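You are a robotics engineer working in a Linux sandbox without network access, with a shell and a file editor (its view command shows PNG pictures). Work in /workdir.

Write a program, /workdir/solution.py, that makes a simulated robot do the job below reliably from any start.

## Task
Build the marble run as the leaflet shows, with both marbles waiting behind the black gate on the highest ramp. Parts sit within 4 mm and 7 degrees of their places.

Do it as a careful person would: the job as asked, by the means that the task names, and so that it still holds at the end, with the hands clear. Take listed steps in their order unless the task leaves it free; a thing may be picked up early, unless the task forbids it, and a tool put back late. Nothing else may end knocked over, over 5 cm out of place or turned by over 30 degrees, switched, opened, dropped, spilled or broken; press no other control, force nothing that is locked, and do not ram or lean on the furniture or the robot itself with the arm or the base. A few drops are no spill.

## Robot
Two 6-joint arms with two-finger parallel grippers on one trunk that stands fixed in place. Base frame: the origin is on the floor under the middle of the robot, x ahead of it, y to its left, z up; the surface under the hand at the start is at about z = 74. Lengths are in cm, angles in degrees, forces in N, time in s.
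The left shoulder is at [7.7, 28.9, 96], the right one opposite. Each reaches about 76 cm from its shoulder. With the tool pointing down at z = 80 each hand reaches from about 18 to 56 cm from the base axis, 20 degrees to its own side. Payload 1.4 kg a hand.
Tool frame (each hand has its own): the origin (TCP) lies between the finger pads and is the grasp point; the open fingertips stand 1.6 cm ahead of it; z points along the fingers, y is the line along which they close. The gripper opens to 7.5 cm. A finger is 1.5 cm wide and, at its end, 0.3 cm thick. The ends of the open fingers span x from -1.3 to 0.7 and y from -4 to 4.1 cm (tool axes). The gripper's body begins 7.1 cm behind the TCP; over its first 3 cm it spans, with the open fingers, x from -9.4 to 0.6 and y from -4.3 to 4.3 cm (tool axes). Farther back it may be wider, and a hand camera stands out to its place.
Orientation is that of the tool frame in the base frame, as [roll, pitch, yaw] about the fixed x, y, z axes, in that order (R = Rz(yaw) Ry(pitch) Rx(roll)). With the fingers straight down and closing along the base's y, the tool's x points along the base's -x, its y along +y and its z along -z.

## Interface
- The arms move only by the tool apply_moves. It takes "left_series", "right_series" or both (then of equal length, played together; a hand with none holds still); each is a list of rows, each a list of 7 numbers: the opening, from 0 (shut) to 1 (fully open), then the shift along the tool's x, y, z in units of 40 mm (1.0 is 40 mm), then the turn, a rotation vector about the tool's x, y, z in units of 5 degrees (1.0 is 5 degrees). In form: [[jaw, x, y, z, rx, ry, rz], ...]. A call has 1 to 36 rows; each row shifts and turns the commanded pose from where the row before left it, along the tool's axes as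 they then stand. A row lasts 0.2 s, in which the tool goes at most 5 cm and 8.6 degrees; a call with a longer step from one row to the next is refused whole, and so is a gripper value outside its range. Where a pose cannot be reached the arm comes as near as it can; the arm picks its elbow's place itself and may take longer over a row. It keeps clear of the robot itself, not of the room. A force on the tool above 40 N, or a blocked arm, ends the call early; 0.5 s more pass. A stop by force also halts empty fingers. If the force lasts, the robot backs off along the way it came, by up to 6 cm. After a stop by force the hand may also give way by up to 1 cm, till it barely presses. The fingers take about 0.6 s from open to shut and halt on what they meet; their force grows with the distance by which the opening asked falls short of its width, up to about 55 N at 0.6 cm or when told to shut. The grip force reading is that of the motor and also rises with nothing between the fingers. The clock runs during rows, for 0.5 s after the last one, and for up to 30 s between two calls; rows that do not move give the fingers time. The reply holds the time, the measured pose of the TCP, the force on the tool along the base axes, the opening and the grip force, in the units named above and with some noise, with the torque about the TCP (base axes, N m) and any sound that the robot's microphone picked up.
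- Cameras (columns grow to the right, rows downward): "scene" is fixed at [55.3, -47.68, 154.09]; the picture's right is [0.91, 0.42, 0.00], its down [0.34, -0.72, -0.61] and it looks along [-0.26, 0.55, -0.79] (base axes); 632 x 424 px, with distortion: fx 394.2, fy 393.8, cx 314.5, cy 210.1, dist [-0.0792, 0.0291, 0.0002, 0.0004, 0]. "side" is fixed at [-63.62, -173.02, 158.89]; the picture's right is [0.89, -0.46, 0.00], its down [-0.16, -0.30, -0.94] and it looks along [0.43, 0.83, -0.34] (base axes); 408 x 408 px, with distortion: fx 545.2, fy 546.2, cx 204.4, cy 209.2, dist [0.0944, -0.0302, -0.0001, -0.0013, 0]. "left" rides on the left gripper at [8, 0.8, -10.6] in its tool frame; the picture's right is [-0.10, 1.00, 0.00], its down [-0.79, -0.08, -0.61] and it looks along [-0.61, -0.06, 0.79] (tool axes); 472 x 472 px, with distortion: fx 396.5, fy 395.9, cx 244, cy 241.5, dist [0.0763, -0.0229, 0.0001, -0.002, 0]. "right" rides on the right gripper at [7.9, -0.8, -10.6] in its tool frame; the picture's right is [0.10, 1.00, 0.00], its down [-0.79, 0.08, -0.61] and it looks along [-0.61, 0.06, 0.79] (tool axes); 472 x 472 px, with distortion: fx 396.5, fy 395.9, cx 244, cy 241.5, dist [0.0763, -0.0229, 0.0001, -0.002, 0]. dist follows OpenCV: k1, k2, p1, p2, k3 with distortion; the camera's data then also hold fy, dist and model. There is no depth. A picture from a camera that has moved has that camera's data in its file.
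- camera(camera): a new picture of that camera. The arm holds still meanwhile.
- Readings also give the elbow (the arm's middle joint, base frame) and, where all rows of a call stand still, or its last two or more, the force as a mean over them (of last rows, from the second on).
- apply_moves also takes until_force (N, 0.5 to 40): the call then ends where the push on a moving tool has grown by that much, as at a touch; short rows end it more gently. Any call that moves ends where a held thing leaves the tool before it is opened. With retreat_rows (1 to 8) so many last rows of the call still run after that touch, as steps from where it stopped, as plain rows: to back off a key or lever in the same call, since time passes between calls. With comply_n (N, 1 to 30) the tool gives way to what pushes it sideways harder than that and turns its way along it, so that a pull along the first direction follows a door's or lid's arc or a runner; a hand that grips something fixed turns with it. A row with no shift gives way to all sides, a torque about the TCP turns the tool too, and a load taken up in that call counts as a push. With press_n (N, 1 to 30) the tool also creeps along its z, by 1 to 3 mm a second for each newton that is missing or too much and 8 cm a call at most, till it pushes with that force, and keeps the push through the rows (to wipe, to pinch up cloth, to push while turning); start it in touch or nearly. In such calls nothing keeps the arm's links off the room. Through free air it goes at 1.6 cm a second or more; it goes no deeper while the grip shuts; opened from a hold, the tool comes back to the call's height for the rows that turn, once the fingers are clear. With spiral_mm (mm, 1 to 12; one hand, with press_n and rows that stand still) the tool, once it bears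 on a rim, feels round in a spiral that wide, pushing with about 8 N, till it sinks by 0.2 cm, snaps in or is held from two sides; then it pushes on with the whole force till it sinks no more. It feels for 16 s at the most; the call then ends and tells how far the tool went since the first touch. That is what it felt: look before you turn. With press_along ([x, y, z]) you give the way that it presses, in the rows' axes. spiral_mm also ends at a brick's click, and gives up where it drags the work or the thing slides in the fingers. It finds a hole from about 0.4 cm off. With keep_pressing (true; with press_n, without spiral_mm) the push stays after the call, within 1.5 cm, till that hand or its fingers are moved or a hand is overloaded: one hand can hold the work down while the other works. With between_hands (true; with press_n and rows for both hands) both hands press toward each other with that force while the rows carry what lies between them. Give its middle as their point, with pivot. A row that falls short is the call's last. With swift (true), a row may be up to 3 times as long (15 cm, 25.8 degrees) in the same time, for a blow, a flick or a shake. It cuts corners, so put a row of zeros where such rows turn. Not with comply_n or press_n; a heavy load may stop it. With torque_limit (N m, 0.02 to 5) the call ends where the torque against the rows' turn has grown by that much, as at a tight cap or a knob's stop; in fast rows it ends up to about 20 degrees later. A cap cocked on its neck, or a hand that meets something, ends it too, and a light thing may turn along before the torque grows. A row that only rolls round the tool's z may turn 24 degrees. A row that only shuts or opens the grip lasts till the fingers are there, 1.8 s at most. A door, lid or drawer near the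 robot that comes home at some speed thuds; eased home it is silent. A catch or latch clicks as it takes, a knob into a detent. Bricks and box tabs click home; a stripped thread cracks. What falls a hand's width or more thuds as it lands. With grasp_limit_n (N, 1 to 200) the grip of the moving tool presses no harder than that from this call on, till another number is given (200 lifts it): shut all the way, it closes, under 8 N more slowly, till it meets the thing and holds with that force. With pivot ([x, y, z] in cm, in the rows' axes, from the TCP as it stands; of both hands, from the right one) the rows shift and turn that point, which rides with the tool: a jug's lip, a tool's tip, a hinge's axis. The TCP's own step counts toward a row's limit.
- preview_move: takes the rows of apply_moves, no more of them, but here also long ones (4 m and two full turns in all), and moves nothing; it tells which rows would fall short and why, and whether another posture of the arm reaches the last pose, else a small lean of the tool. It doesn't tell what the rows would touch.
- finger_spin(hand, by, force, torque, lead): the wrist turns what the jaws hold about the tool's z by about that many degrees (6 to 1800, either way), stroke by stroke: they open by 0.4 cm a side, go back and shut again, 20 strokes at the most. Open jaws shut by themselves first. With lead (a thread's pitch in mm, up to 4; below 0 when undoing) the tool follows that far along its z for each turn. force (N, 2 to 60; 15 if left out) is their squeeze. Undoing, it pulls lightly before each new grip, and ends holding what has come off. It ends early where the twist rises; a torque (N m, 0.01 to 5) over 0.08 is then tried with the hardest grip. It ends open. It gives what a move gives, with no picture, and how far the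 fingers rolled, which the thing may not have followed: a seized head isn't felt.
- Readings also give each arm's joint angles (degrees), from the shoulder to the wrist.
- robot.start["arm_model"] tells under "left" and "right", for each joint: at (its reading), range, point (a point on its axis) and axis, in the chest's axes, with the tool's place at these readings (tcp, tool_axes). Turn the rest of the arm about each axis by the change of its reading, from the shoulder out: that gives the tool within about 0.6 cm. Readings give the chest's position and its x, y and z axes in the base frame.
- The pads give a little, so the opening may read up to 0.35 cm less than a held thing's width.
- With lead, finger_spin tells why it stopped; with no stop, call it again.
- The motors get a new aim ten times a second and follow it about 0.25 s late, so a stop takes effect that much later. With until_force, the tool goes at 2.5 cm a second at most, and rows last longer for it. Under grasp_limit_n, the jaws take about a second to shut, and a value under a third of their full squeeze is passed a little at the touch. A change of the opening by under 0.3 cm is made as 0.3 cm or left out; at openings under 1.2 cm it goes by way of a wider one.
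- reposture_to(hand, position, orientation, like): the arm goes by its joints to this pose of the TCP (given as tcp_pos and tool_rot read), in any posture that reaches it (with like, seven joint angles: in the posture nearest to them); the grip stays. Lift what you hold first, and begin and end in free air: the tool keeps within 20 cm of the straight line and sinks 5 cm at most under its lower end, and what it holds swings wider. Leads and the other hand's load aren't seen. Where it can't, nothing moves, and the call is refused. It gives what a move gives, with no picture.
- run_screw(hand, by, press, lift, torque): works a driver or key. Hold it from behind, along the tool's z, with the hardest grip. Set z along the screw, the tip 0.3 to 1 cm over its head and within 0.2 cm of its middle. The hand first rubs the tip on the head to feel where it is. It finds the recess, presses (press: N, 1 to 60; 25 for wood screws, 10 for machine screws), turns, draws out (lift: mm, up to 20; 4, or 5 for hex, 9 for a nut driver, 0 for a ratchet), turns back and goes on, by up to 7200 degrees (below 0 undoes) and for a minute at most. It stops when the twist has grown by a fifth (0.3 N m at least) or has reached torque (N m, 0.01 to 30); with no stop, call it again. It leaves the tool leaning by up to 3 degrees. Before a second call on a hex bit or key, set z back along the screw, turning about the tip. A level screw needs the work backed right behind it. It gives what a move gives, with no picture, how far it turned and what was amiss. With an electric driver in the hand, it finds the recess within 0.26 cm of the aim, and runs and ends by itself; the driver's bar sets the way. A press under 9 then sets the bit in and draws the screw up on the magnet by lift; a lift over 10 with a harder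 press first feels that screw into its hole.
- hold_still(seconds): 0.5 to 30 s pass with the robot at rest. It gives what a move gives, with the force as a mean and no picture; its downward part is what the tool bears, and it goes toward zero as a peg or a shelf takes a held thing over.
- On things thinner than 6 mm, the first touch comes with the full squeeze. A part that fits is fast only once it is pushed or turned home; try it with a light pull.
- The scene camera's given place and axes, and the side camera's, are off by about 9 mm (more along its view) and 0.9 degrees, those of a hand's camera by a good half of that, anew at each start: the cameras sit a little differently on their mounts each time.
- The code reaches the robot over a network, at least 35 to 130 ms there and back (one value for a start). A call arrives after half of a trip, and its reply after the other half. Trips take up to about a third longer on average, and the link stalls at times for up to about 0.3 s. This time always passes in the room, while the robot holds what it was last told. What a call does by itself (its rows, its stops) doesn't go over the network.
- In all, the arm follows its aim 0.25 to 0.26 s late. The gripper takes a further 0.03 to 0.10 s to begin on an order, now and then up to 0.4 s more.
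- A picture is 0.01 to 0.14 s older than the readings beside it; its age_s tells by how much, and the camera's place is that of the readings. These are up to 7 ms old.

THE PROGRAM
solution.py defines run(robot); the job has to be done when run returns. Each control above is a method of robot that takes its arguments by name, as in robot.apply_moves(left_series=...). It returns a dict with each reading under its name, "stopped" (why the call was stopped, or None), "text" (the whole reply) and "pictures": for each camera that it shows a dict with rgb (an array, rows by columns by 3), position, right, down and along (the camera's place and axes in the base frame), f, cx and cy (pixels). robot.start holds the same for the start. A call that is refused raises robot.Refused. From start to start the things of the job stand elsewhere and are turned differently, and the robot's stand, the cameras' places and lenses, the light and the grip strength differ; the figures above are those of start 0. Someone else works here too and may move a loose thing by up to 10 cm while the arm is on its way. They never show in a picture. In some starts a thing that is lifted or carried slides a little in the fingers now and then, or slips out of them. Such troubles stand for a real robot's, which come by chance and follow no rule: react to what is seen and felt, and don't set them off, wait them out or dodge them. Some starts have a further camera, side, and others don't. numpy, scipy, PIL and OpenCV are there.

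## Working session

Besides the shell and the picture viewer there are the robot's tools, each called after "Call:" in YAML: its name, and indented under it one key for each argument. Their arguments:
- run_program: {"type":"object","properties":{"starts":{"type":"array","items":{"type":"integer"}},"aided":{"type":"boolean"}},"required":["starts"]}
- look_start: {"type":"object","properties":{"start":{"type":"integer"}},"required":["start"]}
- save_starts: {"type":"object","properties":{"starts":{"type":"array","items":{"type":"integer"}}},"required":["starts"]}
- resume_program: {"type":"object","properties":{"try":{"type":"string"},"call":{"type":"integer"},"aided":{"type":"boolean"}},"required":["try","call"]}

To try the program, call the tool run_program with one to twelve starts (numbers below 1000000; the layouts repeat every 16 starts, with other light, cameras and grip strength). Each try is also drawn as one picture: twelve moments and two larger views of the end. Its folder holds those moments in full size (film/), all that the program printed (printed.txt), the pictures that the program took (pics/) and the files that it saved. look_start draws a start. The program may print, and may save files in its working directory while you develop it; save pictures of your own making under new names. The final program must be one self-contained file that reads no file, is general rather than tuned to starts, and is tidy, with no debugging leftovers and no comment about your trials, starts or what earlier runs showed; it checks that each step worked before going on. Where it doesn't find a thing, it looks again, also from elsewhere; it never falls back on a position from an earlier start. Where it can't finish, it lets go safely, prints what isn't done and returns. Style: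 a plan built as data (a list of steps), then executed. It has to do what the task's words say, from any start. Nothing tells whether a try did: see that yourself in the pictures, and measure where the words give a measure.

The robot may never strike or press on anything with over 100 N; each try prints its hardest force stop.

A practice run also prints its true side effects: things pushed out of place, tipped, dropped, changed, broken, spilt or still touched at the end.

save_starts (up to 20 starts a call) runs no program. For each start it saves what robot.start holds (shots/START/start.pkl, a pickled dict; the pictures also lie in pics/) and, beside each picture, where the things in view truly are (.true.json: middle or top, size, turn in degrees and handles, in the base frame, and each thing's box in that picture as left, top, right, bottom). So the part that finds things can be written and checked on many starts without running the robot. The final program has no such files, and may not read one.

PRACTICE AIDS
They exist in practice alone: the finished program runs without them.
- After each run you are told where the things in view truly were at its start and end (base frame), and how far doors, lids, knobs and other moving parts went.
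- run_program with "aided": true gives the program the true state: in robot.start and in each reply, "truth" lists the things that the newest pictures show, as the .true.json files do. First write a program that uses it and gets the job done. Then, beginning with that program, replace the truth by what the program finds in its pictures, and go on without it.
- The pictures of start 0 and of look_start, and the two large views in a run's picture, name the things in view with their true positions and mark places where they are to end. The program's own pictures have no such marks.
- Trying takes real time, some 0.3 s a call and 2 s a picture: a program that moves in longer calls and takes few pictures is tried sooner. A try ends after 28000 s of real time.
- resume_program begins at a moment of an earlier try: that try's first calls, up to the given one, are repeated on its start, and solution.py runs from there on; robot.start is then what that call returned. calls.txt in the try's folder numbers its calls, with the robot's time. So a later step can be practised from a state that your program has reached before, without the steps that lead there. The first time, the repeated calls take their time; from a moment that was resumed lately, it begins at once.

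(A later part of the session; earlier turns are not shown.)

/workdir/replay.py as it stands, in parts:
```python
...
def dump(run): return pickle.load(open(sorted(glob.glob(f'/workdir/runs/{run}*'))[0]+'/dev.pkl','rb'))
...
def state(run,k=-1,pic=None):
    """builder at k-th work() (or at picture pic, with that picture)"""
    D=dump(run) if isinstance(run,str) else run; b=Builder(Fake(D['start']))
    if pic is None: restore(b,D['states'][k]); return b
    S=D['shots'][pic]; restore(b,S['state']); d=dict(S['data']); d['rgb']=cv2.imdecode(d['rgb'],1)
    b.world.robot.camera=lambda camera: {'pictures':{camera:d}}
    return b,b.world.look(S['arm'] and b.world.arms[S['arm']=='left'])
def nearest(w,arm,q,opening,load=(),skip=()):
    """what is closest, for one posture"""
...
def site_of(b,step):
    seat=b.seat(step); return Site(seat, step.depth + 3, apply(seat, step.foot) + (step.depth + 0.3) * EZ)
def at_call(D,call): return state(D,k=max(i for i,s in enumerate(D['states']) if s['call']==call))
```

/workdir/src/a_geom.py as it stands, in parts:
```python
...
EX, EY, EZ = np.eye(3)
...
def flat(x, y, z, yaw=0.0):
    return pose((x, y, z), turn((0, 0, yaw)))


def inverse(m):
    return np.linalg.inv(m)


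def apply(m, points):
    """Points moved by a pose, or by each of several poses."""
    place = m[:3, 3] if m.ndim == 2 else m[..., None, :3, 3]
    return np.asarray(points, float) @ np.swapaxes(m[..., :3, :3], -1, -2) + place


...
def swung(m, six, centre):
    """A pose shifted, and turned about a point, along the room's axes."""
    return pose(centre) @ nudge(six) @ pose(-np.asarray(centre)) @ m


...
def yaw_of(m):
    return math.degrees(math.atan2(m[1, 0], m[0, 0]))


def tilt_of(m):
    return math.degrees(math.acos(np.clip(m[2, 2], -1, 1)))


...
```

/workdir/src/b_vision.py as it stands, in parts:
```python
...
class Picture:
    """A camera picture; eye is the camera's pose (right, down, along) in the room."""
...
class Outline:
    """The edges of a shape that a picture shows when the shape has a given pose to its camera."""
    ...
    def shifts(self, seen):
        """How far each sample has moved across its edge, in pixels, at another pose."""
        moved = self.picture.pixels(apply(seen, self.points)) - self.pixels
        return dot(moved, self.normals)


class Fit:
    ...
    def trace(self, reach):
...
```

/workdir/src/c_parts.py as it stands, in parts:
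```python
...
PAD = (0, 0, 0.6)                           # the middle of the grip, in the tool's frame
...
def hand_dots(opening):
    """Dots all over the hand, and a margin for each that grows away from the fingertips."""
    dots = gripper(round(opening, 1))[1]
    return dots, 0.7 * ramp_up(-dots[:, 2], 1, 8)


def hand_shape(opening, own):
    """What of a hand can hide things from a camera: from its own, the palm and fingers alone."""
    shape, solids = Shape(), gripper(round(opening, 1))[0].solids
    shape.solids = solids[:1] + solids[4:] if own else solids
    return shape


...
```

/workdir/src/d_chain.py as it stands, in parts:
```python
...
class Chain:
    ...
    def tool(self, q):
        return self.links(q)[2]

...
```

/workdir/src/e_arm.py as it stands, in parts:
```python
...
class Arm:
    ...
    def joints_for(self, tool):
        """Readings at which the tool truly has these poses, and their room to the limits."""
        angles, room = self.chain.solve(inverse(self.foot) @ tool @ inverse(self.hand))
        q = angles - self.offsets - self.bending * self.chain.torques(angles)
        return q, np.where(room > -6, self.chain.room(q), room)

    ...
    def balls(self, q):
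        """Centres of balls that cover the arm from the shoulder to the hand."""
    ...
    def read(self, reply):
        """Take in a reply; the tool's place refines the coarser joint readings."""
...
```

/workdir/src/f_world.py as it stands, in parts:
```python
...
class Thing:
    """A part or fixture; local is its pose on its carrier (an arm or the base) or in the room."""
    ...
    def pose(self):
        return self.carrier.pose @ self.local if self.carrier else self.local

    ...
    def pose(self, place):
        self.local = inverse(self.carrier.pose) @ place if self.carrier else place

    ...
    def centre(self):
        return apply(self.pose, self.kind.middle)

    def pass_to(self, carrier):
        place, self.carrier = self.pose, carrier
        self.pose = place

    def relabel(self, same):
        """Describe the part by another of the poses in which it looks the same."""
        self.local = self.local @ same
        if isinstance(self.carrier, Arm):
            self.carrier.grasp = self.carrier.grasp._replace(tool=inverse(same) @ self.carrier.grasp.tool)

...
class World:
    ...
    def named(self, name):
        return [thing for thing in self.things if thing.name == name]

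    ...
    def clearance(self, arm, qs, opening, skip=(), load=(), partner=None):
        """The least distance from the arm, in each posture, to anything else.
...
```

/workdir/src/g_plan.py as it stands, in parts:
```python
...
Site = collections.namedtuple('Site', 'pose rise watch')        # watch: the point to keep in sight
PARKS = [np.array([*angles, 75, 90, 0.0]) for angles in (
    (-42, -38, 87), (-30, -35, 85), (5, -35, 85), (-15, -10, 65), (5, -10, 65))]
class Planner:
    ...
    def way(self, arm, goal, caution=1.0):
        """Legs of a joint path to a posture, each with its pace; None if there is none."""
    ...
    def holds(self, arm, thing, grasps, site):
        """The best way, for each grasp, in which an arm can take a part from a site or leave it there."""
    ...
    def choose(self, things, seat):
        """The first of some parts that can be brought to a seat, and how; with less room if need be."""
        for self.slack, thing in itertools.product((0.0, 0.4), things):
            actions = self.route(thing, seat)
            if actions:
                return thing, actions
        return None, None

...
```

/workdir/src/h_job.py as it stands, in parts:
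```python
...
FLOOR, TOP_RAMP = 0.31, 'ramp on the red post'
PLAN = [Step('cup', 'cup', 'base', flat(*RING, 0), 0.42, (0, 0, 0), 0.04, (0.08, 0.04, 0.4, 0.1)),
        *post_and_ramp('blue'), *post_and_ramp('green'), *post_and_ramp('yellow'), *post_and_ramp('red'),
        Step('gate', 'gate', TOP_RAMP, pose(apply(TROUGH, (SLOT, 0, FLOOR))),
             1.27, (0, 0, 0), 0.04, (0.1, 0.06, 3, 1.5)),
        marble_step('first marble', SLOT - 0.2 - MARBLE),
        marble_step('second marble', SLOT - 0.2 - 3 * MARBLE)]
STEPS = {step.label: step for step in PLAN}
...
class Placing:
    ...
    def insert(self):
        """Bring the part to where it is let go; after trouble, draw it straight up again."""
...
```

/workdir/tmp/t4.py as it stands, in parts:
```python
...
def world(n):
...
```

```bash
cd /workdir && cat src/a_geom.py | sed -n 1,140p | grep -n "def \|\"\"\"" ; cat > tmp/b1.py <<'E'
import sys; sys.path.insert(0,'/workdir')
from replay import *
D=dump('031_start6'); b=state(D,k=3); w=b.world; arm=w.arms[0]; lens=Picture(D['start']['pictures']['right'])
def blind(kind,grasp,foot):
    back,held=inverse(arm.mount),inverse(grasp.tool)
    o=Outline(lens,kind.shape,back@held,[(hand_shape(grasp.width,True),back)])
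    slides=[swung(held,six,PAD) for six in np.diag((0.5,0,0.5,0,6,0))[::2]*0.01]
    slopes=np.array([o.shifts(back@s) for s in slides])*100
    info=slopes*o.weights@slopes.T/max(len(o),40)*6+np.eye(3)
    moves=np.array([apply(grasp.tool@s,foot)-foot for s in slides])[:,:2]*100
    return np.sqrt(np.trace(moves.T@np.linalg.inv(info)@moves)),len(o)
import time
for name,lab in (('blue post','blue post'),('green post','green post'),('red post','red post'),('gate','gate'),('cup','cup'),('ramp',TOP_RAMP)):
    k=w.kinds[name]; out=[]; t=time.time()
    for g in k.grasps:
        if name!='ramp' and g.tool[:3,1].sum()<0: continue
        eye=(g.tool@arm.mount)[:3,3]
        out.append((g.width,round(g.tool[2,3]+0.6*g.tool[2,2]) if 'post' in name else 0,round(np.degrees(np.arctan2(g.tool[0,2]+g.tool[1,2],-g.tool[2,2]))),*blind(k,g,np.array(STEPS[lab].foot))))
    print(name,len(out),time.time()-t)
    if name=='ramp': print(np.percentile([o[3] for o in out],[0,25,50,75,90,100])); continue
    for key in sorted({o[:2] for o in out}): print(' ',key,*['%d:%.2f'%(o[2],o[3]) for o in sorted(out) if o[:2]==key])
E
python3 tmp/b1.py
```

```text
6:def unit(v):
11:def dot(a, b):
15:def turn(vector):
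16:    """Rotation matrix of a rotation vector in degrees."""
20:def turn_of(matrix):
21:    """Rotation vector, in degrees, of a rotation matrix."""
25:def pose(place=(0, 0, 0), axes=None):
33:def flat(x, y, z, yaw=0.0):
37:def inverse(m):
41:def apply(m, points):
42:    """Points moved by a pose, or by each of several poses."""
47:def nudge(six):
48:    """Pose of a shift (cm) and a rotation vector (degrees)."""
52:def six_of(m):
56:def swung(m, six, centre):
57:    """A pose shifted, and turned about a point, along the room's axes."""
61:def gap(a, b):
62:    """Distance (cm) and angle (degrees) between two poses."""
67:def yaw_of(m):
71:def tilt_of(m):
75:def wrap(angle, period=360.0):
79:def raised(m, height):
83:def backed(tool, distance):
87:def withdrawn(tool, distance):
88:    """The tool moved away from what is between its fingers: halfway between back and up."""
95:def eased(tool, distance):
96:    """The tool raised, but by no more than an arm can manage at the end of its reach."""
101:    """A convex body: the hull of some corners."""
103:    def __init__(self, corners):
110:    def distance(self, points):
111:        """Lower bound of the distance to the body; below zero inside it."""
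114:    def blocks(self, eye, points):
115:        """Which of the points the body hides from the eye."""
124:    def edges(self):
125:        """Each edge as its two ends and the normals of its two faces."""
133:def block(xs, ys, zs, frame=None):
138:def circle(radius, z=0.0, count=16, at=(0, 0)):
blue post 38 0.11814260482788086
  (2.0, 0) -120:0.11 -105:0.07 -90:0.07 -75:0.06 -60:0.05 -45:0.04 -30:0.04 -15:0.05 0:0.07 15:0.08 30:0.08 45:0.16 60:0.19 75:0.10 90:0.10 105:0.08 120:0.05
  (2.0, 1) 50:0.13 60:0.22 70:0.18 80:0.10 90:0.09 100:0.08
  (2.0, 2) -100:0.07 -90:0.07 -80:0.07 -70:0.06 -60:0.05 -50:0.04 -40:0.57 -30:0.04 -20:0.05 -10:0.06 0:0.07 10:0.08 20:0.09 30:0.09 40:0.09
green post 38 0.11464238166809082
  (2.0, 0) -120:0.12 -105:0.06 -90:0.06 -75:0.06 -60:0.05 -45:0.04 -30:0.05 -15:0.06 0:0.07 15:0.07 30:0.07 45:0.22 60:0.20 75:0.13 90:0.10 105:0.07 120:0.04
  (2.0, 3) -40:0.93 -30:0.05 -20:0.06 -10:0.07 0:0.08 10:0.08 20:0.08 30:0.08 40:0.07 50:0.25 60:0.25 70:0.24 80:0.21 90:0.16 100:0.11
  (2.0, 4) -100:0.06 -90:0.07 -80:0.07 -70:0.07 -60:0.06 -50:0.05
red post 38 0.13033223152160645
  (2.0, 4) -120:1.04 -105:0.22 -90:0.07 -75:0.08 -60:0.07 -45:0.06 -30:0.06 -15:0.09 0:0.09 15:0.08 30:0.23 45:0.42 60:0.42 75:0.36 90:0.22 105:0.13 120:0.05
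  (2.0, 7) -100:0.26 -90:0.24 -80:0.09 -70:0.09 -60:0.08 -50:0.06 -40:1.66 -30:0.06 -20:0.08 -10:0.10 0:0.10 10:0.10 20:0.28 30:0.32 40:0.33 50:0.58 60:0.59 70:0.56 80:0.50 90:0.41 100:0.30
gate 52 0.16877269744873047
  (0.4, 0) -150:0.11 -120:0.13 -90:0.16 -70:0.17 -60:0.24 -50:0.25 -40:0.24 -30:0.23 -20:0.21 -10:0.18 0:0.16 10:0.13 20:0.11 30:0.09 40:0.15 50:0.27 60:0.18 70:0.34 90:0.19 120:0.25 150:0.20 180:0.16
  (2.4, 0) -70:0.19 -60:0.14 -50:0.08 -40:0.03 -30:0.05 -20:0.09 -10:0.09 0:0.10 10:0.11 20:0.12 30:0.12 70:0.19
  (3.1, 0) -170:0.20 -150:0.26 -130:0.24 -110:0.12 -90:0.11 -70:0.08 -50:0.04 -30:0.03 -10:0.08 10:0.11 30:0.11 50:0.23 70:0.30 90:0.24 110:0.16 130:0.08 150:0.07 170:0.12
cup 14 0.05791306495666504
  (5.9, 0) -180:0.03 -150:0.06 -120:0.09 -60:0.04 -45:0.14 -30:0.13 -15:0.04 0:0.05 15:0.07 30:0.08 45:0.09 60:0.07 120:0.02 150:0.04
ramp 407 2.013721227645874
[0.02 0.03 0.05 0.07 0.1  0.53]
```

```bash
cd /workdir && cat tmp/t4.py; cat tmp/t5.py | head -40
```

```text
import sys; sys.path.insert(0,'/workdir')
from dev import *
load('a_geom','b_vision','c_parts','d_chain','e_arm','f_world','g_plan','h_job')
class Fake:
    class Refused(Exception): pass
    def __init__(s,n): s.start=start(n)
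    def reposture_to(s,**k): return s.start
NAMES={'marble run base':'base','marble run leaflet':'leaflet','catch cup':'cup','wooden ramp':'ramp','start gate':'gate','glass marble':'marble'}
def world(n):
    b=Builder(Fake(n)); w=b.world; T=truth(n)
    for m in range(n+16,100,16):
        if os.path.exists(f'/workdir/shots/{m}'): T+=[t for t in truth(m) if t['name'] not in [u['name'] for u in T]]
    for t in T:
        name=NAMES.get(t['name'],t['name']); k=w.kinds[name]
        rest=min(k.rests,key=lambda r:abs(tilt_of(r)-t['tilt'])) if name in PARTS else np.eye(4)
        P=flat(0,0,0,t['yaw'])@rest; P[:3,3]+=np.array(t['centre'])-apply(P,k.middle); th=Thing(name,k,P); th.doubt=0.3; w.things.append(th)
    for a in w.arms: a.q=b.parks[a]; a.calibrated=True
    b.built['base']=w.named('base')[0]
    return b
if __name__=='__main__':
  for n in map(int,sys.argv[1:]):
    b=world(n); w=b.world; print('\nstart',n,b.lost(),end=': ')
    for step in PLAN:
        t0=time.time(); things=[t for t in w.named(step.part) if t not in b.built.values()]
        if not things: print('none',step.label,end=''); break
        seat=b.seat(step); thing,acts=b.planner.choose(sorted(things,key=lambda t:-abs(t.centre[1])),Site(seat, step.depth + 3, apply(seat, step.foot) + (step.depth + 0.3) * EZ)); thing=thing or things[0]
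        print('!'*(b.planner.slack>0),end='')
        print(step.part[:3],"FAIL" if not acts else ">".join(f"{h.arm.name[0].upper()}{h.cost:.1f}" for v,h,_ in acts)+f"g{acts[-1][1].grasp.cost:.1f}w{acts[-1][1].grasp.width:.1f}",f"{time.time()-t0:.0f}s",end=" | ",flush=True)
        thing.pose=b.built[step.on].pose@step.seat; thing.pass_to(b.built['base']); b.built[step.label]=thing
import sys; sys.path.insert(0,'/workdir'); sys.path.insert(0,'/workdir/tmp')
exec(open('/workdir/tmp/t4.py').read().split("if __name__")[0])
def why(b,arm,thing,site):
    w=b.world; place,rise,watch=site; rows=[]
    for away in (withdrawn,raised):
      for i,g in enumerate(thing.kind.grasps):
        tools=place@np.array([s@g.tool for s in thing.kind.same])
        qs,room=arm.joints_for(np.stack([tools,away(tools,3),away(tools,LOOK_BACK),raised(tools,rise/2),raised(tools,rise)],axis=1))
        for k in range(len(tools)):
            if room[k].min()>-3:
                gaps=w.clearance(arm,qs[k],g.opening,[thing])
                rows.append((min(gaps.min()-0.2,(room[k].min()-2.5)/3),away.__name__,i,g.width,tools[k][:3,2].round(2),room[k].round(1),gaps.round(1)))
    rows.sort(key=lambda r:-r[0])
    for r in rows[:4]: print('    ',arm.name,*r[1:])
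n,label=int(sys.argv[1]),int(sys.argv[2])
b=world(n); w=b.world
for k,step in enumerate(PLAN):
    things=[t for t in w.named(step.part) if t not in b.built.values()]
    seat=b.seat(step); site=Site(seat, step.depth + 3, apply(seat, step.foot) + (step.depth + 0.3) * EZ)
    for thing in sorted(things,key=lambda t:-abs(t.centre[1])):
        if k==label: break
        if len(things)==1 or b.planner.route(thing,site): break
    if k==label:
        print(step.label,thing.centre,'seat',seat[:3,3])
        for arm in w.arms:
            print('  take',len(b.planner.holds(arm,thing,thing.kind.grasps,Site(thing.pose,LIFT,thing.centre)))); why(b,arm,thing,Site(thing.pose,LIFT,thing.centre))
            print('  put',len(b.planner.holds(arm,thing,thing.kind.grasps,site))); why(b,arm,thing,site)
        break
    thing.pose=b.built[step.on].pose@step.seat; thing.pass_to(b.built['base']); b.built[step.label]=thing
```

```bash
cd /workdir && cat > tmp/g7.py <<'E'
import sys; sys.path.insert(0,'/workdir'); sys.path.insert(0,'/workdir/tmp')
exec(open('/workdir/tmp/t4.py').read().split("if __name__")[0])
for n in range(16):
    b=world(n); w=b.world
    for k,step in enumerate(PLAN):
        things=[t for t in w.named(step.part) if t not in b.built.values()]
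        if not things: things=[Thing(step.part,w.kinds[step.part],flat(0,200,0))]; w.things+=things
        thing=things[0]
        if step.part=='gate': break
        thing.pose=b.built[step.on].pose@step.seat; thing.pass_to(b.built['base']); b.built[step.label]=thing
    seat=b.seat(step); site=Site(seat, step.depth + 3, apply(seat, step.foot) + (step.depth + 0.3) * EZ); out=[]
    for arm in w.arms:
        H=b.planner.holds(arm,thing,thing.kind.grasps,site).values()
        for wd in (2.4,0.4,3.1):
            h=min((h for h in H if h.grasp.width==wd),key=lambda h:h.cost,default=None)
            out.append(f"{arm.name[0]}{wd}:"+(f"{h.cost:.1f}@{np.degrees(np.arccos(-h.grasp.tool[2,2])):.0f}/{sum(x.grasp.width==wd for x in H)}" if h else '-'))
    print(n,seat[:2,3].round(),round(yaw_of(seat)),*out)
E
python3 tmp/g7.py
```

```text
0 [47. -1.] 86 r2.4:6.0@70/2 r0.4:1.8@40/10 r3.1:- l2.4:1.4@30/8 l0.4:1.7@40/10 l3.1:-
1 [32.  5.] -134 r2.4:0.4@20/6 r0.4:- r3.1:- l2.4:1.4@0/4 l0.4:0.7@10/14 l3.1:-
2 [43. -2.] -27 r2.4:1.0@20/8 r0.4:1.5@30/12 r3.1:- l2.4:1.2@30/4 l0.4:- l3.1:-
3 [50.  6.] -114 r2.4:3.2@70/2 r0.4:- r3.1:- l2.4:- l0.4:1.4@30/10 l3.1:-
4 [47. -3.] 109 r2.4:- r0.4:1.5@30/10 r3.1:- l2.4:3.2@70/2 l0.4:2.4@40/12 l3.1:-
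5 [28.  4.] -120 r2.4:0.3@20/8 r0.4:- r3.1:- l2.4:0.6@10/14 l0.4:0.6@10/14 l3.1:-
6 [ 47. -10.] 37 r2.4:0.9@20/6 r0.4:- r3.1:- l2.4:- l0.4:2.0@40/8 l3.1:-
7 [38. -2.] 157 r2.4:0.7@30/18 r0.4:1.0@20/14 r3.1:- l2.4:0.7@20/6 l0.4:1.7@20/20 l3.1:-
8 [42.  0.] -16 r2.4:1.5@20/8 r0.4:1.6@30/12 r3.1:- l2.4:1.3@30/6 l0.4:1.8@40/20 l3.1:-
9 [38. 10.] 142 r2.4:- r0.4:1.5@40/10 r3.1:- l2.4:0.4@20/8 l0.4:1.9@20/16 l3.1:-
10 [ 35. -13.] -29 r2.4:0.5@20/16 r0.4:0.7@10/16 r3.1:- l2.4:2.2@30/4 l0.4:2.3@30/12 l3.1:-
11 [49. -5.] 71 r2.4:2.1@30/4 r0.4:1.8@40/10 r3.1:- l2.4:- l0.4:1.7@40/8 l3.1:-
12 [ 39. -12.] 12 r2.4:0.7@20/8 r0.4:1.3@20/20 r3.1:- l2.4:6.5@70/2 l0.4:1.7@40/8 l3.1:-
13 [46. -1.] 88 r2.4:2.5@30/4 r0.4:1.8@30/10 r3.1:- l2.4:3.4@70/2 l0.4:1.8@40/10 l3.1:-
14 [50. 15.] 143 r2.4:- r0.4:2.3@60/6 r3.1:- l2.4:1.0@20/6 l0.4:1.8@30/6 l3.1:-
15 [52. -2.] 99 r2.4:- r0.4:1.7@40/8 r3.1:- l2.4:3.4@70/2 l0.4:2.3@50/6 l3.1:-
```

```bash
cd /workdir && cat > tmp/w14.py <<'E'
import sys; sys.path.insert(0,'/workdir')
from replay import *
D=dump('031_start14'); b=at_call(D,108); w=b.world
for t in w.things: print(t.name,t.centre.round(1),round(tilt_of(t.pose)),t.doubt)
step=PLAN[2]; things=sorted(w.named('ramp'),key=lambda t:-abs(t.centre[1]))
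thing,acts=b.planner.choose(things,site_of(b,step)); h=acts[0][1]; arm=h.arm
thing.relabel(h.turn); arm.opening=h.grasp.opening
for back in (0,3,7):
    q,room=arm.joints_for(h.away(thing.pose@h.grasp.tool,back)); print(q.round(),room,nearest(w,arm,q,arm.opening))
print(arm.q.round(),nearest(w,arm,arm.q,arm.opening))
for k in np.linspace(0,1,11):
    qq=arm.q+(q-arm.q)*k; print(arm.tool(qq)[:3,3].round(),nearest(w,arm,qq,arm.opening),arm.balls(qq)[:,1].max().round(1), apply(arm.tool(qq),hand_dots(5)[0])[:,1].max().round(1))
E
python3 tmp/w14.py
```

```text
base [47.9  8.6 75.3] 0 0.3
leaflet [81.8  5.3 87.3] 0 1.2
blue post [52.1  4.2 77.5] 0 0.3
green post [ 49.8 -16.8  79.6] 0 0.3
yellow post [ 54.3 -25.4  81.4] 1 0.3
red post [ 55.8 -17.9  83.2] 1 0.3
cup [56.7 10.2 78. ] 0 0.3
marble [ 34.9 -22.6  76.3] 0 0.3
marble [ 37.  -11.   76.3] 0 0.3
post board [ 43.9 -19.8  75.1] 0 0.5
gate [ 40.6 -23.8  76.8] 1 0.3
ramp board [45.  36.3 75.6] 0 0.5
ramp [42.3 35.9 78.6] 0 0.3
ramp [48.7 36.5 78.6] 0 0.3
ramp [35.9 35.3 78.6] 0 0.3
ramp [66.7 40.4 75.7] 155 0.5
[ -2.  64.  58.  33.  98. -94.] 10.983690831735819 ([(0.6, 'ramp hand'), (2.0, 'base hand'), (2.0, 'blue post hand')], 0.6)
[ -2.  58.  63.  34.  98. -94.] 13.62615325070471 ([(1.2, 'ramp hand'), (3.8, 'leaflet hand'), (4.0, 'ramp board hand')], 1.2)
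[ -2.  51.  67.  37.  98. -94.] 16.322855696821442 ([(3.9, 'leaflet hand'), (4.8, 'leaflet arm'), (5.2, 'ramp board hand')], 2.6)
[-40. -38.  87.  75.  92.   1.] ([(6.0, 'base arm'), (6.0, 'base hand'), (6.0, 'blue post arm')], 4.9)
[ 20.  41. 120.] ([(6.0, 'base arm'), (6.0, 'base hand'), (6.0, 'blue post arm')], 4.9) 36.5 44.6
[ 24.  44. 120.] ([(6.0, 'base arm'), (6.0, 'base hand'), (6.0, 'blue post arm')], 2.6) 39.3 47.2
[ 28.  46. 118.] ([(6.0, 'base arm'), (6.0, 'base hand'), (6.0, 'blue post arm')], 1.0) 41.5 49.5
[ 33.  48. 116.] ([(6.0, 'base arm'), (6.0, 'base hand'), (6.0, 'blue post arm')], -0.7) 43.0 51.1
[ 38.  49. 114.] ([(6.0, 'base arm'), (6.0, 'base hand'), (6.0, 'blue post arm')], -1.7) 43.7 52.1
[ 43.  49. 111.] ([(6.0, 'base arm'), (6.0, 'base hand'), (6.0, 'blue post arm')], -2.5) 43.7 52.3
[ 48.  49. 107.] ([(6.0, 'base arm'), (6.0, 'base hand'), (6.0, 'blue post arm')], -3.8) 42.8 53.5
[ 53.  47. 102.] ([(6.0, 'base arm'), (6.0, 'base hand'), (6.0, 'blue post arm')], -3.9) 41.2 53.6
[57. 45. 97.] ([(6.0, 'base arm'), (6.0, 'base hand'), (6.0, 'blue post arm')], -2.9) 38.9 52.5
[60. 42. 91.] ([(6.0, 'base arm'), (6.0, 'base hand'), (6.0, 'blue post arm')], -0.7) 36.1 50.2
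[63. 39. 85.] ([(3.9, 'leaflet hand'), (4.8, 'leaflet arm'), (5.2, 'ramp board hand')], 2.6) 32.9 46.9
```

```bash
cd /workdir && cat >> tmp/w14.py <<'E'
print('way',[b.planner.way(arm,q,c) is not None for c in (1,.35)], w.arms[0].q.round(), b.parks[w.arms[0]])
for via in PARKS:
    print(via,[round(w.clearance(arm,np.linspace(a,c,30),arm.opening,(),(),w.arms[0].q).min(),1) for a,c in ((arm.q,via),(via,q))])
E
python3 tmp/w14.py | tail -6; ./lg 031_start14 | sed -n 28,36p; tail -5 runs/031_start14/log.txt
```

```text
way [False, False] [ 34.  41.  82.  20.  78. -12.] [-42. -38.  87.  75.  90.   0.]
[-42. -38.  87.  75.  90.   0.] [np.float64(4.7), np.float64(-4.4)]
[-30. -35.  85.  75.  90.   0.] [np.float64(4.9), np.float64(-2.0)]
[  5. -35.  85.  75.  90.   0.] [np.float64(4.9), np.float64(2.6)]
[-15. -10.  65.  75.  90.   0.] [np.float64(4.1), np.float64(0.7)]
[  5. -10.  65.  75.  90.   0.] [np.float64(4.1), np.float64(2.6)]
[108c 37p 127s] route ramp [66.65 40.38 75.69] ['take left .5 [-.2 . .2] [. . 1.]', 'pass right 5.0 [1.1 . 3.4] [.6 . -.8]', 'put right 1.9 [1.1 . 3.4] [.6 . -.8]']
[109c 37p 127s] TROUBLE no free way for the left arm
[109c 37p 127s] WORK ramp on the blue post
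[109c 37p 129s] route ramp [66.65 40.38 75.69] ['take left .9 [.2 . .2] [. . 1.]', 'pass right 4.5 [-5.1 . 4.4] [.3 . -.9]', 'put right 1.8 [-5.1 . 4.4] [.3 . -.9]']
[109c 37p 129s] TROUBLE no free way for the left arm
[109c 37p 129s] WORK ramp on the blue post
[109c 37p 131s] route ramp [66.65 40.38 75.69] ['take left 1.0 [.3 . .3] [-.3 . 1.]', 'pass right 5.3 [1.1 . 3.4] [.6 . -.8]', 'put right 1.9 [1.1 . 3.4] [.6 . -.8]']
[109c 37p 131s] TROUBLE no free way for the left arm
[109c 37p 131s] WORK ramp on the blue post
[109c 37p 143s] TROUBLE no free way for the left arm
[109c 37p 143s] WORK ramp on the blue post
[109c 37p 145s] route ramp [66.65 40.38 75.69] ['take left 2.5 [-0.2  0.   0.2] [0. 0. 1.]', 'pass right 5.0 [1.1 0.  3.4] [ 0.6  0.  -0.8]', 'put right 1.9 [1.1 0.  3.4] [ 0.6  0.  -0.8]']
[109c 37p 145s] TROUBLE no free way for the left arm
[109c 37p 145s] end, robot time 341.9
```

```bash
cd /workdir && ./lg 031_start1 . | tail -62 | cut -c1-190; cat runs/031_start1/printed.txt | head -20
```

```text
[0c 0p 2s] resync right
[1c 0p 2s] resync left
[10c 2p 10s] calib right 1 [.07] [37.85 1.68]
[12c 3p 10s] calib right 2 [.99 .95] [37.21 2.18]
[15c 4p 11s] calib right 3 [2. .84 1.35] [36.9 1.88]
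[17c 5p 12s] calib right 4 [1.79 1. 1.5 1.21] [37. 1.92]
[19c 6p 12s] calib right 5 [1.92 .92 1.3 1.21 1.19] [37.03 1.96] [.04 -.48 .91 2.24 .92 3.04 . .03 .02 -.13 -.53 .01 .19 .12 -.5 -.28 -.33 . -.18 .28 .61 -.11 .15 .22]
[19c 6p 13s] calib right 5 [.69 .38 .91 .83 .69] [37.18 2.06] [.04 -.07 1.03 1.9 .96 2.74 . -. . .01 -.07 .01 .16 .07 .06 -.31 -.29 . -. .08 .05 .02 .06 .54]
[19c 6p 13s] mount [.22 -.42 .94 .12 .11 .05] .8711706066668772 642
[27c 9p 21s] calib left 1 [.07] [37.18 2.06]
[29c 10p 22s] calib left 2 [.38 .55] [37.18 2.06]
[31c 11p 22s] calib left 3 [1.3 1.31 1.62] [37.18 2.06]
[33c 12p 23s] calib left 4 [1.85 1.43 1.14 1.5] [37.18 2.06]
[35c 13p 31s] calib left 5 [24.93 14.92 14.26 20.61 42.16] [37.18 2.06] [-.18 5.78 12.1 -6.16 4.48 -4.6 -. -.51 -1.69 -3.35 -1.26 .43 -2.2 -.9 4.65 -2.57 1.71 .01 1.67 .8 .68 .43 -.63 -.32]
[35c 13p 31s] calib left 5 [24.37 15.8 14.36 20.54 42.32] [37.18 2.06] [-.31 5.7 12.17 -6.16 4.52 -4.95 . -.49 -1.68 -3.42 -1.49 .44 -2.1 -1.21 4.32 -2.64 1.7 .02 1.26 .97 .97 .2 -.51 -.54]
[35c 13p 31s] mount [-.2 .01 -.87 -.24 -.16 -.08] .8339244150352425 650
[37c 14p 42s] WORK cup
[37c 14p 46s] route cup [34.78 -20.83 76.35] ['take right 1.4 [.3 . 2.2] [-.3 . -1.]', 'put right 1.4 [.3 . 2.2] [-.3 . -1.]']
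[41c 15p 47s] loose cup [34.64 -20.94 76.13] .72/165 [.02 .01 -.03 -.23 -.05 -.]
[43c 16p 48s] loose cup [34.66 -20.9 76.26] .65/165 [-.05 -. .04 -.31 .09 -.]
[46c 16p 48s] grip right 0 5.84
[48c 17p 48s] held by right .58/149 [-.11 .02 .07 -.17 -.87 .07]
[48c 17p 48s] WORK cup
[48c 17p 50s] route cup [34.63 -20.93 80.63] ['put right 1.2 [.3 . 2.3] [-.3 . -1.]']
[51c 18p 51s] TROUBLE the base is not where it was
[52c 18p 51s] grip right 0 5.84
[55c 19p 57s] WORK cup
[55c 19p 69s] route cup [19.71 -41.82 118.96] ['pass left 3.9 [.6 . .9] [-.9 . .5]', 'pass right 3.8 [.2 . 2.3] [-.5 . -.9]', 'put right 1.7 [.2 . 2.3] [-.5 . -.9]']
[61c 21p 69s] TROUBLE the cup is not seen in the other hand
[62c 21p 69s] grip right 0 5.81
[62c 21p 69s] WORK cup
[62c 21p 80s] route cup [27.52 -3.77 103.64] ['pass left 3.9 [-.6 . .9] [.9 . .5]', 'pass right 3.8 [.2 . 2.3] [-.5 . -.9]', 'put right 1.7 [.2 . 2.3] [-.5 . -.9]']
[70c 23p 81s] TROUBLE the cup is not seen in the other hand
[71c 23p 81s] grip right 0 5.81
[71c 23p 81s] WORK cup
[71c 23p 91s] route cup [33.14 7.42 99.59] ['pass left 3.9 [.6 . .9] [-.9 . .5]', 'pass right 3.8 [.2 . 2.3] [-.5 . -.9]', 'put right 1.7 [.2 . 2.3] [-.5 . -.9]']
[80c 25p 92s] TROUBLE the cup is not seen in the other hand
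[81c 25p 92s] grip right 0 5.81
[81c 25p 92s] WORK cup
[81c 25p 101s] route cup [33.15 7.31 99.54] ['pass left 3.9 [.6 . .9] [-.9 . .5]', 'pass right 3.8 [.2 . 2.3] [-.5 . -.9]', 'put right 1.7 [.2 . 2.3] [-.5 . -.9]']
[90c 27p 102s] TROUBLE the cup is not seen in the other hand
[91c 27p 102s] grip right 0 5.81
[91c 27p 102s] WORK cup
[91c 27p 112s] route cup [28.72 3.59 101.43] ['pass left 3.9 [.6 . .9] [-.9 . .5]', 'pass right 3.8 [.2 . 2.3] [-.5 . -.9]', 'put right 1.7 [.2 . 2.3] [-.5 . -.9]']
[99c 29p 113s] TROUBLE the way to the cup is not as planned
[100c 29p 113s] grip right 0 5.81
[100c 29p 113s] WORK cup
[100c 29p 123s] route cup [31.55 3.32 99.41] ['pass left 4.2 [-.6 . .9] [.9 . .5]', 'pass right 3.8 [.2 . 2.3] [-.5 . -.9]', 'put right 1.7 [.2 . 2.3] [-.5 . -.9]']
[105c 30p 124s] TROUBLE the cup is not seen in the hand
[106c 30p 124s] grip right 0 5.81
[106c 30p 124s] WORK cup
[106c 30p 133s] route cup [31.4 3.25 99.38] ['pass left 4.2 [-.6 . .9] [.9 . .5]', 'pass right 3.8 [.2 . 2.3] [-.5 . -.9]', 'put right 1.7 [.2 . 2.3] [-.5 . -.9]']
[108c 31p 134s] TROUBLE the cup is not seen in the hand
[109c 31p 134s] grip right 0 5.81
[109c 31p 134s] WORK cup
[109c 31p 150s] TROUBLE no place to lay the cup down
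[109c 31p 166s] TROUBLE no place to lay the cup down
[110c 31p 166s] end, robot time 479.7
cup: the base is not where it was
cup: the cup is not seen in the other hand
cup: the cup is not seen in the other hand
cup: the cup is not seen in the other hand
cup: the cup is not seen in the other hand
cup: the way to the cup is not as planned
cup: the cup is not seen in the hand
cup: the cup is not seen in the hand
cup: no place to lay the cup down
Giving up: no place to lay the cup down
no place to lay the cup down
Not done: cup, blue post, ramp on the blue post, green post, ramp on the green post, yellow post, ramp on the yellow post, red post, ramp on the red post, gate, first marble, second marble
[110c 31p 166s] end, robot time 479.7
```

```bash
cd /workdir && grep -h "calib [a-z]* [2345]" runs/029*/log.txt runs/031*/log.txt | sed 's/.*calib//; s/\].*//; s/\[//' | awk '{m=0; for(i=3;i<=NF;i++) if($i>m) m=$i; printf "%.1f ", m} END {print ""}'; ./lg 031_start11 "WORK yellow" | cut -c1-200 | head -90
```

```text
0.5 0.9 1.0 1.1 1.1 0.4 1.1 1.8 1.7 1.8 0.3 1.1 1.2 1.2 1.2 0.7 1.4 1.7 1.9 1.8 0.8 1.2 1.4 1.5 1.5 0.5 1.0 1.6 1.6 1.4 0.8 2.8 2.9 2.8 1.7 0.6 1.4 1.3 1.4 1.4 1.0 2.0 1.8 1.9 0.9 0.6 1.6 1.9 42.2 42.3 0.3 1.0 1.2 1.3 1.1 0.9 1.2 1.4 1.6 1.6 0.9 1.3 1.5 1.5 1.0 0.6 1.4 1.9 1.6 1.4 0.7 1.1 1.2 1.9 1.8 0.7 1.1 1.2 1.6 1.6 0.7 1.0 1.0 1.5 1.5 1.5 1.9 2.8 2.8 1.3 1.0 1.3 1.4 1.9 1.1 0.2 0.8 0.8 1.7 1.7 
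[198c 72p 83s] WORK yellow post
[198c 72p 85s] route yellow post [48.32 -38.04 81.47] ['take right .4 [-.3 . 5.7] [.3 . -.9]', 'put right .5 [-.3 . 5.7] [.3 . -.9]']
[201c 72p 85s] resync right
[203c 73p 85s] loose yellow post [48.87 -37.61 81.26] .87/197 [-.08 -.2 .12 .5 -1. -.11]
[205c 74p 86s] loose yellow post [48.72 -37.49 81.37] .88/188 [-.13 -.2 .16 .43 -.48 -.48]
[209c 74p 86s] grip right 0 1.93
[211c 75p 86s] held by right .94/188 [-.34 -. .48 .05 -.09 .15]
[211c 75p 86s] WORK yellow post
[211c 75p 87s] route yellow post [48.56 -37.46 85.09] ['put right .5 [. -. 6.4] [.3 . -.9]']
[212c 75p 88s] STOP apply_moves stopped in row 7 (right hand): the held thing left the tool; the commanded pose is now the measured one t: 489.8 | left_tcp_pos: [19.14, 41.89, 120.39] | left_tool_rot:
[212c 75p 88s] resync right
[213c 75p 88s] TROUBLE the right arm was stopped: stopped in row 7 (right hand): the held thing left the tool; the commanded pose is now the measured one
[214c 75p 88s] grip right 0 .0
[214c 75p 88s] forget yellow post [50.16 -37.68 96.65]
[214c 75p 88s] WORK yellow post
[216c 76p 97s] route yellow post [45.61 -32.54 76.64] ['take right 2.2 [-.6 . 2.] [1. . -.3]', 'pass left 3.6 [-.1 . 5.8] [.3 . -.9]', 'put left .7 [-.1 . 5.8] [.3 . -.9]']
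[219c 77p 97s] loose yellow post [45.17 -32.82 77.19] .86/124 [-.44 -.28 .55 -.11 -.01 -.4]
[222c 78p 98s] loose yellow post [45.22 -32.86 77.33] .85/176 [.05 -.05 .14 -.5 .35 -.04]
[224c 78p 98s] grip right 0 1.93
[226c 79p 98s] held by right .77/66 [.17 .02 -.08 .11 -1.68 -.51]
[226c 79p 98s] WORK yellow post
[226c 79p 101s] route yellow post [45.1 -32.65 81.5] ['pass left 3.7 [.1 . 5.8] [-.3 . -.9]', 'put left .7 [.1 . 5.8] [-.3 . -.9]']
[231c 80p 102s] held by right .87/66 [.04 .01 -.11 .05 2.02 -.25]
[233c 81p 102s] held by left .87/36 [.04 -.01 -.1 -.22 -.13 .42]
[238c 82p 102s] held by left .80/53 [.06 -.24 .46 1.21 .4 .11]
[239c 82p 102s] resync left
[243c 82p 102s] grip left 0 1.93
[244c 82p 102s] grip right 5.6 5.63
[247c 83p 103s] held by left .79/49 [-.07 .01 -.21 .1 -.52 .13]
[247c 83p 103s] WORK yellow post
[247c 83p 104s] route yellow post [26.77 3.71 104.67] ['put left .6 [-.1 -. 5.5] [-.4 . -.9]']
[266c 92p 108s] lined up h 2.84 [.01 -.03 -.76 -.08 .06] bias [. . .] TRUE [-5.99 1.11 7.4] yaw 0 tilt 1 err [.08 .09 -.06]
[270c 93p 108s] pressed to 1.10: h .71 F [.7 -.2 .4] slid [-.22 .08 -5.11] TRUE [-6.02 .89 5.4] yaw 0 tilt 0 err [-.54 .06 -.21]
[273c 94p 108s] pressed to -.40: h .07 F [2.5 . .2] slid [.06 -.02 -1.33] TRUE [-6.24 .92 4.7] yaw 1 tilt 2 err [-.43 .14 -.13]
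[274c 94p 109s] grip left 5.0 5.0
[276c 95p 109s] CHECK yellow post right .69/599/0.3 .58/36/0.4 .57/36/0.4 [-.03 . . -.02 -.21 .05] TRUE [-6.02 .89 4.5] yaw 0 tilt 0 err [.02 .11 .]
[276c 95p 109s] WORK ramp on the yellow post
[276c 95p 111s] route ramp [39.39 19.34 78.64] ['take left 2.1 [-1.3 . 4.] [-.3 . -.9]', 'put left 2.1 [-1.3 . 4.] [-.3 . -.9]']
[279c 96p 111s] loose ramp [39.46 19.32 78.42] .86/282 [-.02 -.1 .06 .06 .4 -.12]
[281c 97p 112s] loose ramp [39.43 19.32 78.42] .83/314 [.01 .01 -.01 .05 .04 -.11]
[286c 97p 112s] grip left 0 3.74
[288c 98p 112s] held by left .76/287 [-. -.01 -.02 -.2 .16 .37]
[288c 98p 112s] WORK ramp on the yellow post
[288c 98p 113s] route ramp [39.6 19.17 82.9] ['put left 2.0 [-1.3 -. 4.] [-.4 . -.9]']
[293c 100p 114s] lined up h 2.38 [-.02 .02 .26 .22 -.29] bias [. . .] TRUE [-6.02 1.52 14.6] yaw -89 tilt 0 err [.02 .09 -.06]
[297c 101p 114s] pressed to 1.10: h .83 F [-2.3 2.7 -1.] slid [-. -. -.] TRUE [-6.02 1.52 13.1] yaw -89 tilt 1 err [.03 .13 -.13]
[300c 102p 115s] pressed to -.40: h .02 F [1.9 -2.2 1.] slid [-. -. -.] TRUE [-5.96 1.65 12.3] yaw -89 tilt 0 err [-.04 .03 -.12]
[301c 102p 115s] grip left 7.1 7.14
[303c 103p 115s] CHECK ramp on the yellow post right .76/547/0.2 .82/253/0.7 .82/253/0.7 [-.04 -.01 .07 -.13 -.08 .01] TRUE [-6.02 1.52 12.2] yaw -89 tilt 0 err [.02 .08 -.05]
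[303c 103p 115s] WORK red post
[303c 103p 116s] route red post [48.78 -30.03 83.61] ['take right .4 [-.3 . 7.5] [.3 . -.9]', 'put right .5 [-.3 . 7.5] [.3 . -.9]']
[307c 104p 117s] forget red post [48.78 -30.03 83.61]
[307c 104p 118s] TROUBLE the red post is not where it was
[307c 104p 118s] WORK red post
[320c 110p 149s] resync right
[340c 118p 197s] route red post [56.67 -24.4 75.] None
[340c 118p 199s] route red post [56.67 -24.4 75.] ['take right 2.9 [.5 . 4.1] [-1. . -.3]', 'pass left 3.5 [-.5 . 7.4] [.6 . -.8]', 'put left 1.3 [-.5 . 7.4] [.6 . -.8]']
[342c 119p 200s] forget red post [56.67 -24.4 75.]
[342c 119p 201s] TROUBLE the red post is not where it was
[342c 119p 201s] WORK red post
[364c 129p 262s] route red post [55. -33.58 75.21] None
[364c 129p 264s] route red post [55. -33.58 75.21] ['take right 2.7 [.5 . 3.5] [-1. . .3]', 'pass left 3.7 [-.5 . 7.4] [.6 . -.8]', 'put left 1.3 [-.5 . 7.4] [.6 . -.8]']
[367c 130p 265s] forget red post [55. -33.58 75.21]
[367c 130p 265s] TROUBLE the red post is not where it was
[367c 130p 265s] WORK red post
[370c 131p 269s] resync right
[391c 140p 328s] route red post [55.09 -33.62 75.08] None
[391c 140p 331s] route red post [55.09 -33.62 75.08] ['take right 4.0 [-.5 . 3.5] [1. . .3]', 'pass left 3.7 [-.5 . 7.4] [.6 . -.8]', 'put left 1.3 [-.5 . 7.4] [.6 . -.8]']
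[394c 141p 331s] forget red post [55.09 -33.62 75.08]
[394c 141p 332s] TROUBLE the red post is not where it was
[394c 141p 332s] WORK red post
[417c 151p 395s] route red post [54.44 -32.69 75.21] None
[417c 151p 397s] route red post [54.44 -32.69 75.21] ['take right 2.6 [-.5 . 3.5] [1. . .3]', 'pass left 3.7 [-.5 . 7.4] [.6 . -.8]', 'put left 1.3 [-.5 . 7.4] [.6 . -.8]']
[420c 152p 398s] forget red post [54.44 -32.69 75.21]
[420c 152p 398s] TROUBLE the red post is not where it was
[420c 152p 398s] WORK red post
[444c 163p 460s] route red post [51.43 -32.26 76.17] ['take right 2.2 [.6 . 7.2] [-1. . -.]', 'pass left 3.7 [-.5 . 7.4] [.6 . -.8]', 'put left 1.3 [-.5 . 7.4] [.6 . -.8]']
[447c 164p 460s] loose red post [50.7 -32.24 76.15] .48/280 [-.73 .01 -.02 .22 -.51 -4.77]
[449c 165p 461s] forget red post [50.7 -32.24 76.15]
[449c 165p 461s] TROUBLE the red post is not where it was
[449c 165p 461s] WORK red post
[449c 165p 462s] route red post [49.39 -29.34 83.21] ['take right 1.4 [-.3 . 7.5] [.3 . -.9]', 'put right .5 [-.3 . 7.5] [.3 . -.9]']
[452c 166p 462s] forget red post [49.39 -29.34 83.21]
[452c 166p 463s] TROUBLE the red post is not where it was
[452c 166p 463s] WORK red post
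[474c 176p 521s] route red post [55.13 -33.77 75.16] None
[474c 176p 522s] route red post [55.13 -33.77 75.16] ['take right 3.5 [.4 . 3.4] [-.9 . .5]', 'pass left 4.1 [-.5 . 7.4] [.6 . -.8]', 'put left 1.3 [-.5 . 7.4] [.6 . -.8]']
[475c 176p 523s] resync left
[478c 177p 523s] forget red post [55.13 -33.77 75.16]
[478c 177p 523s] TROUBLE the red post is not where it was
```

```bash
cd /workdir && python3 view.py 031_start11 4 0.7 75 76 77 79 104:none 105:none 106:none 118
```

```text
75; right; yello 0.93/188
76; right; red p 0.05/169; yello 0.82/201
77; right; red p+marbl+post +gate+yello 0.44/393; yello 0.86/124; red p 0.12/137
79; right; yello 0.78/67
104; right
105; right
106; None
118; right
```

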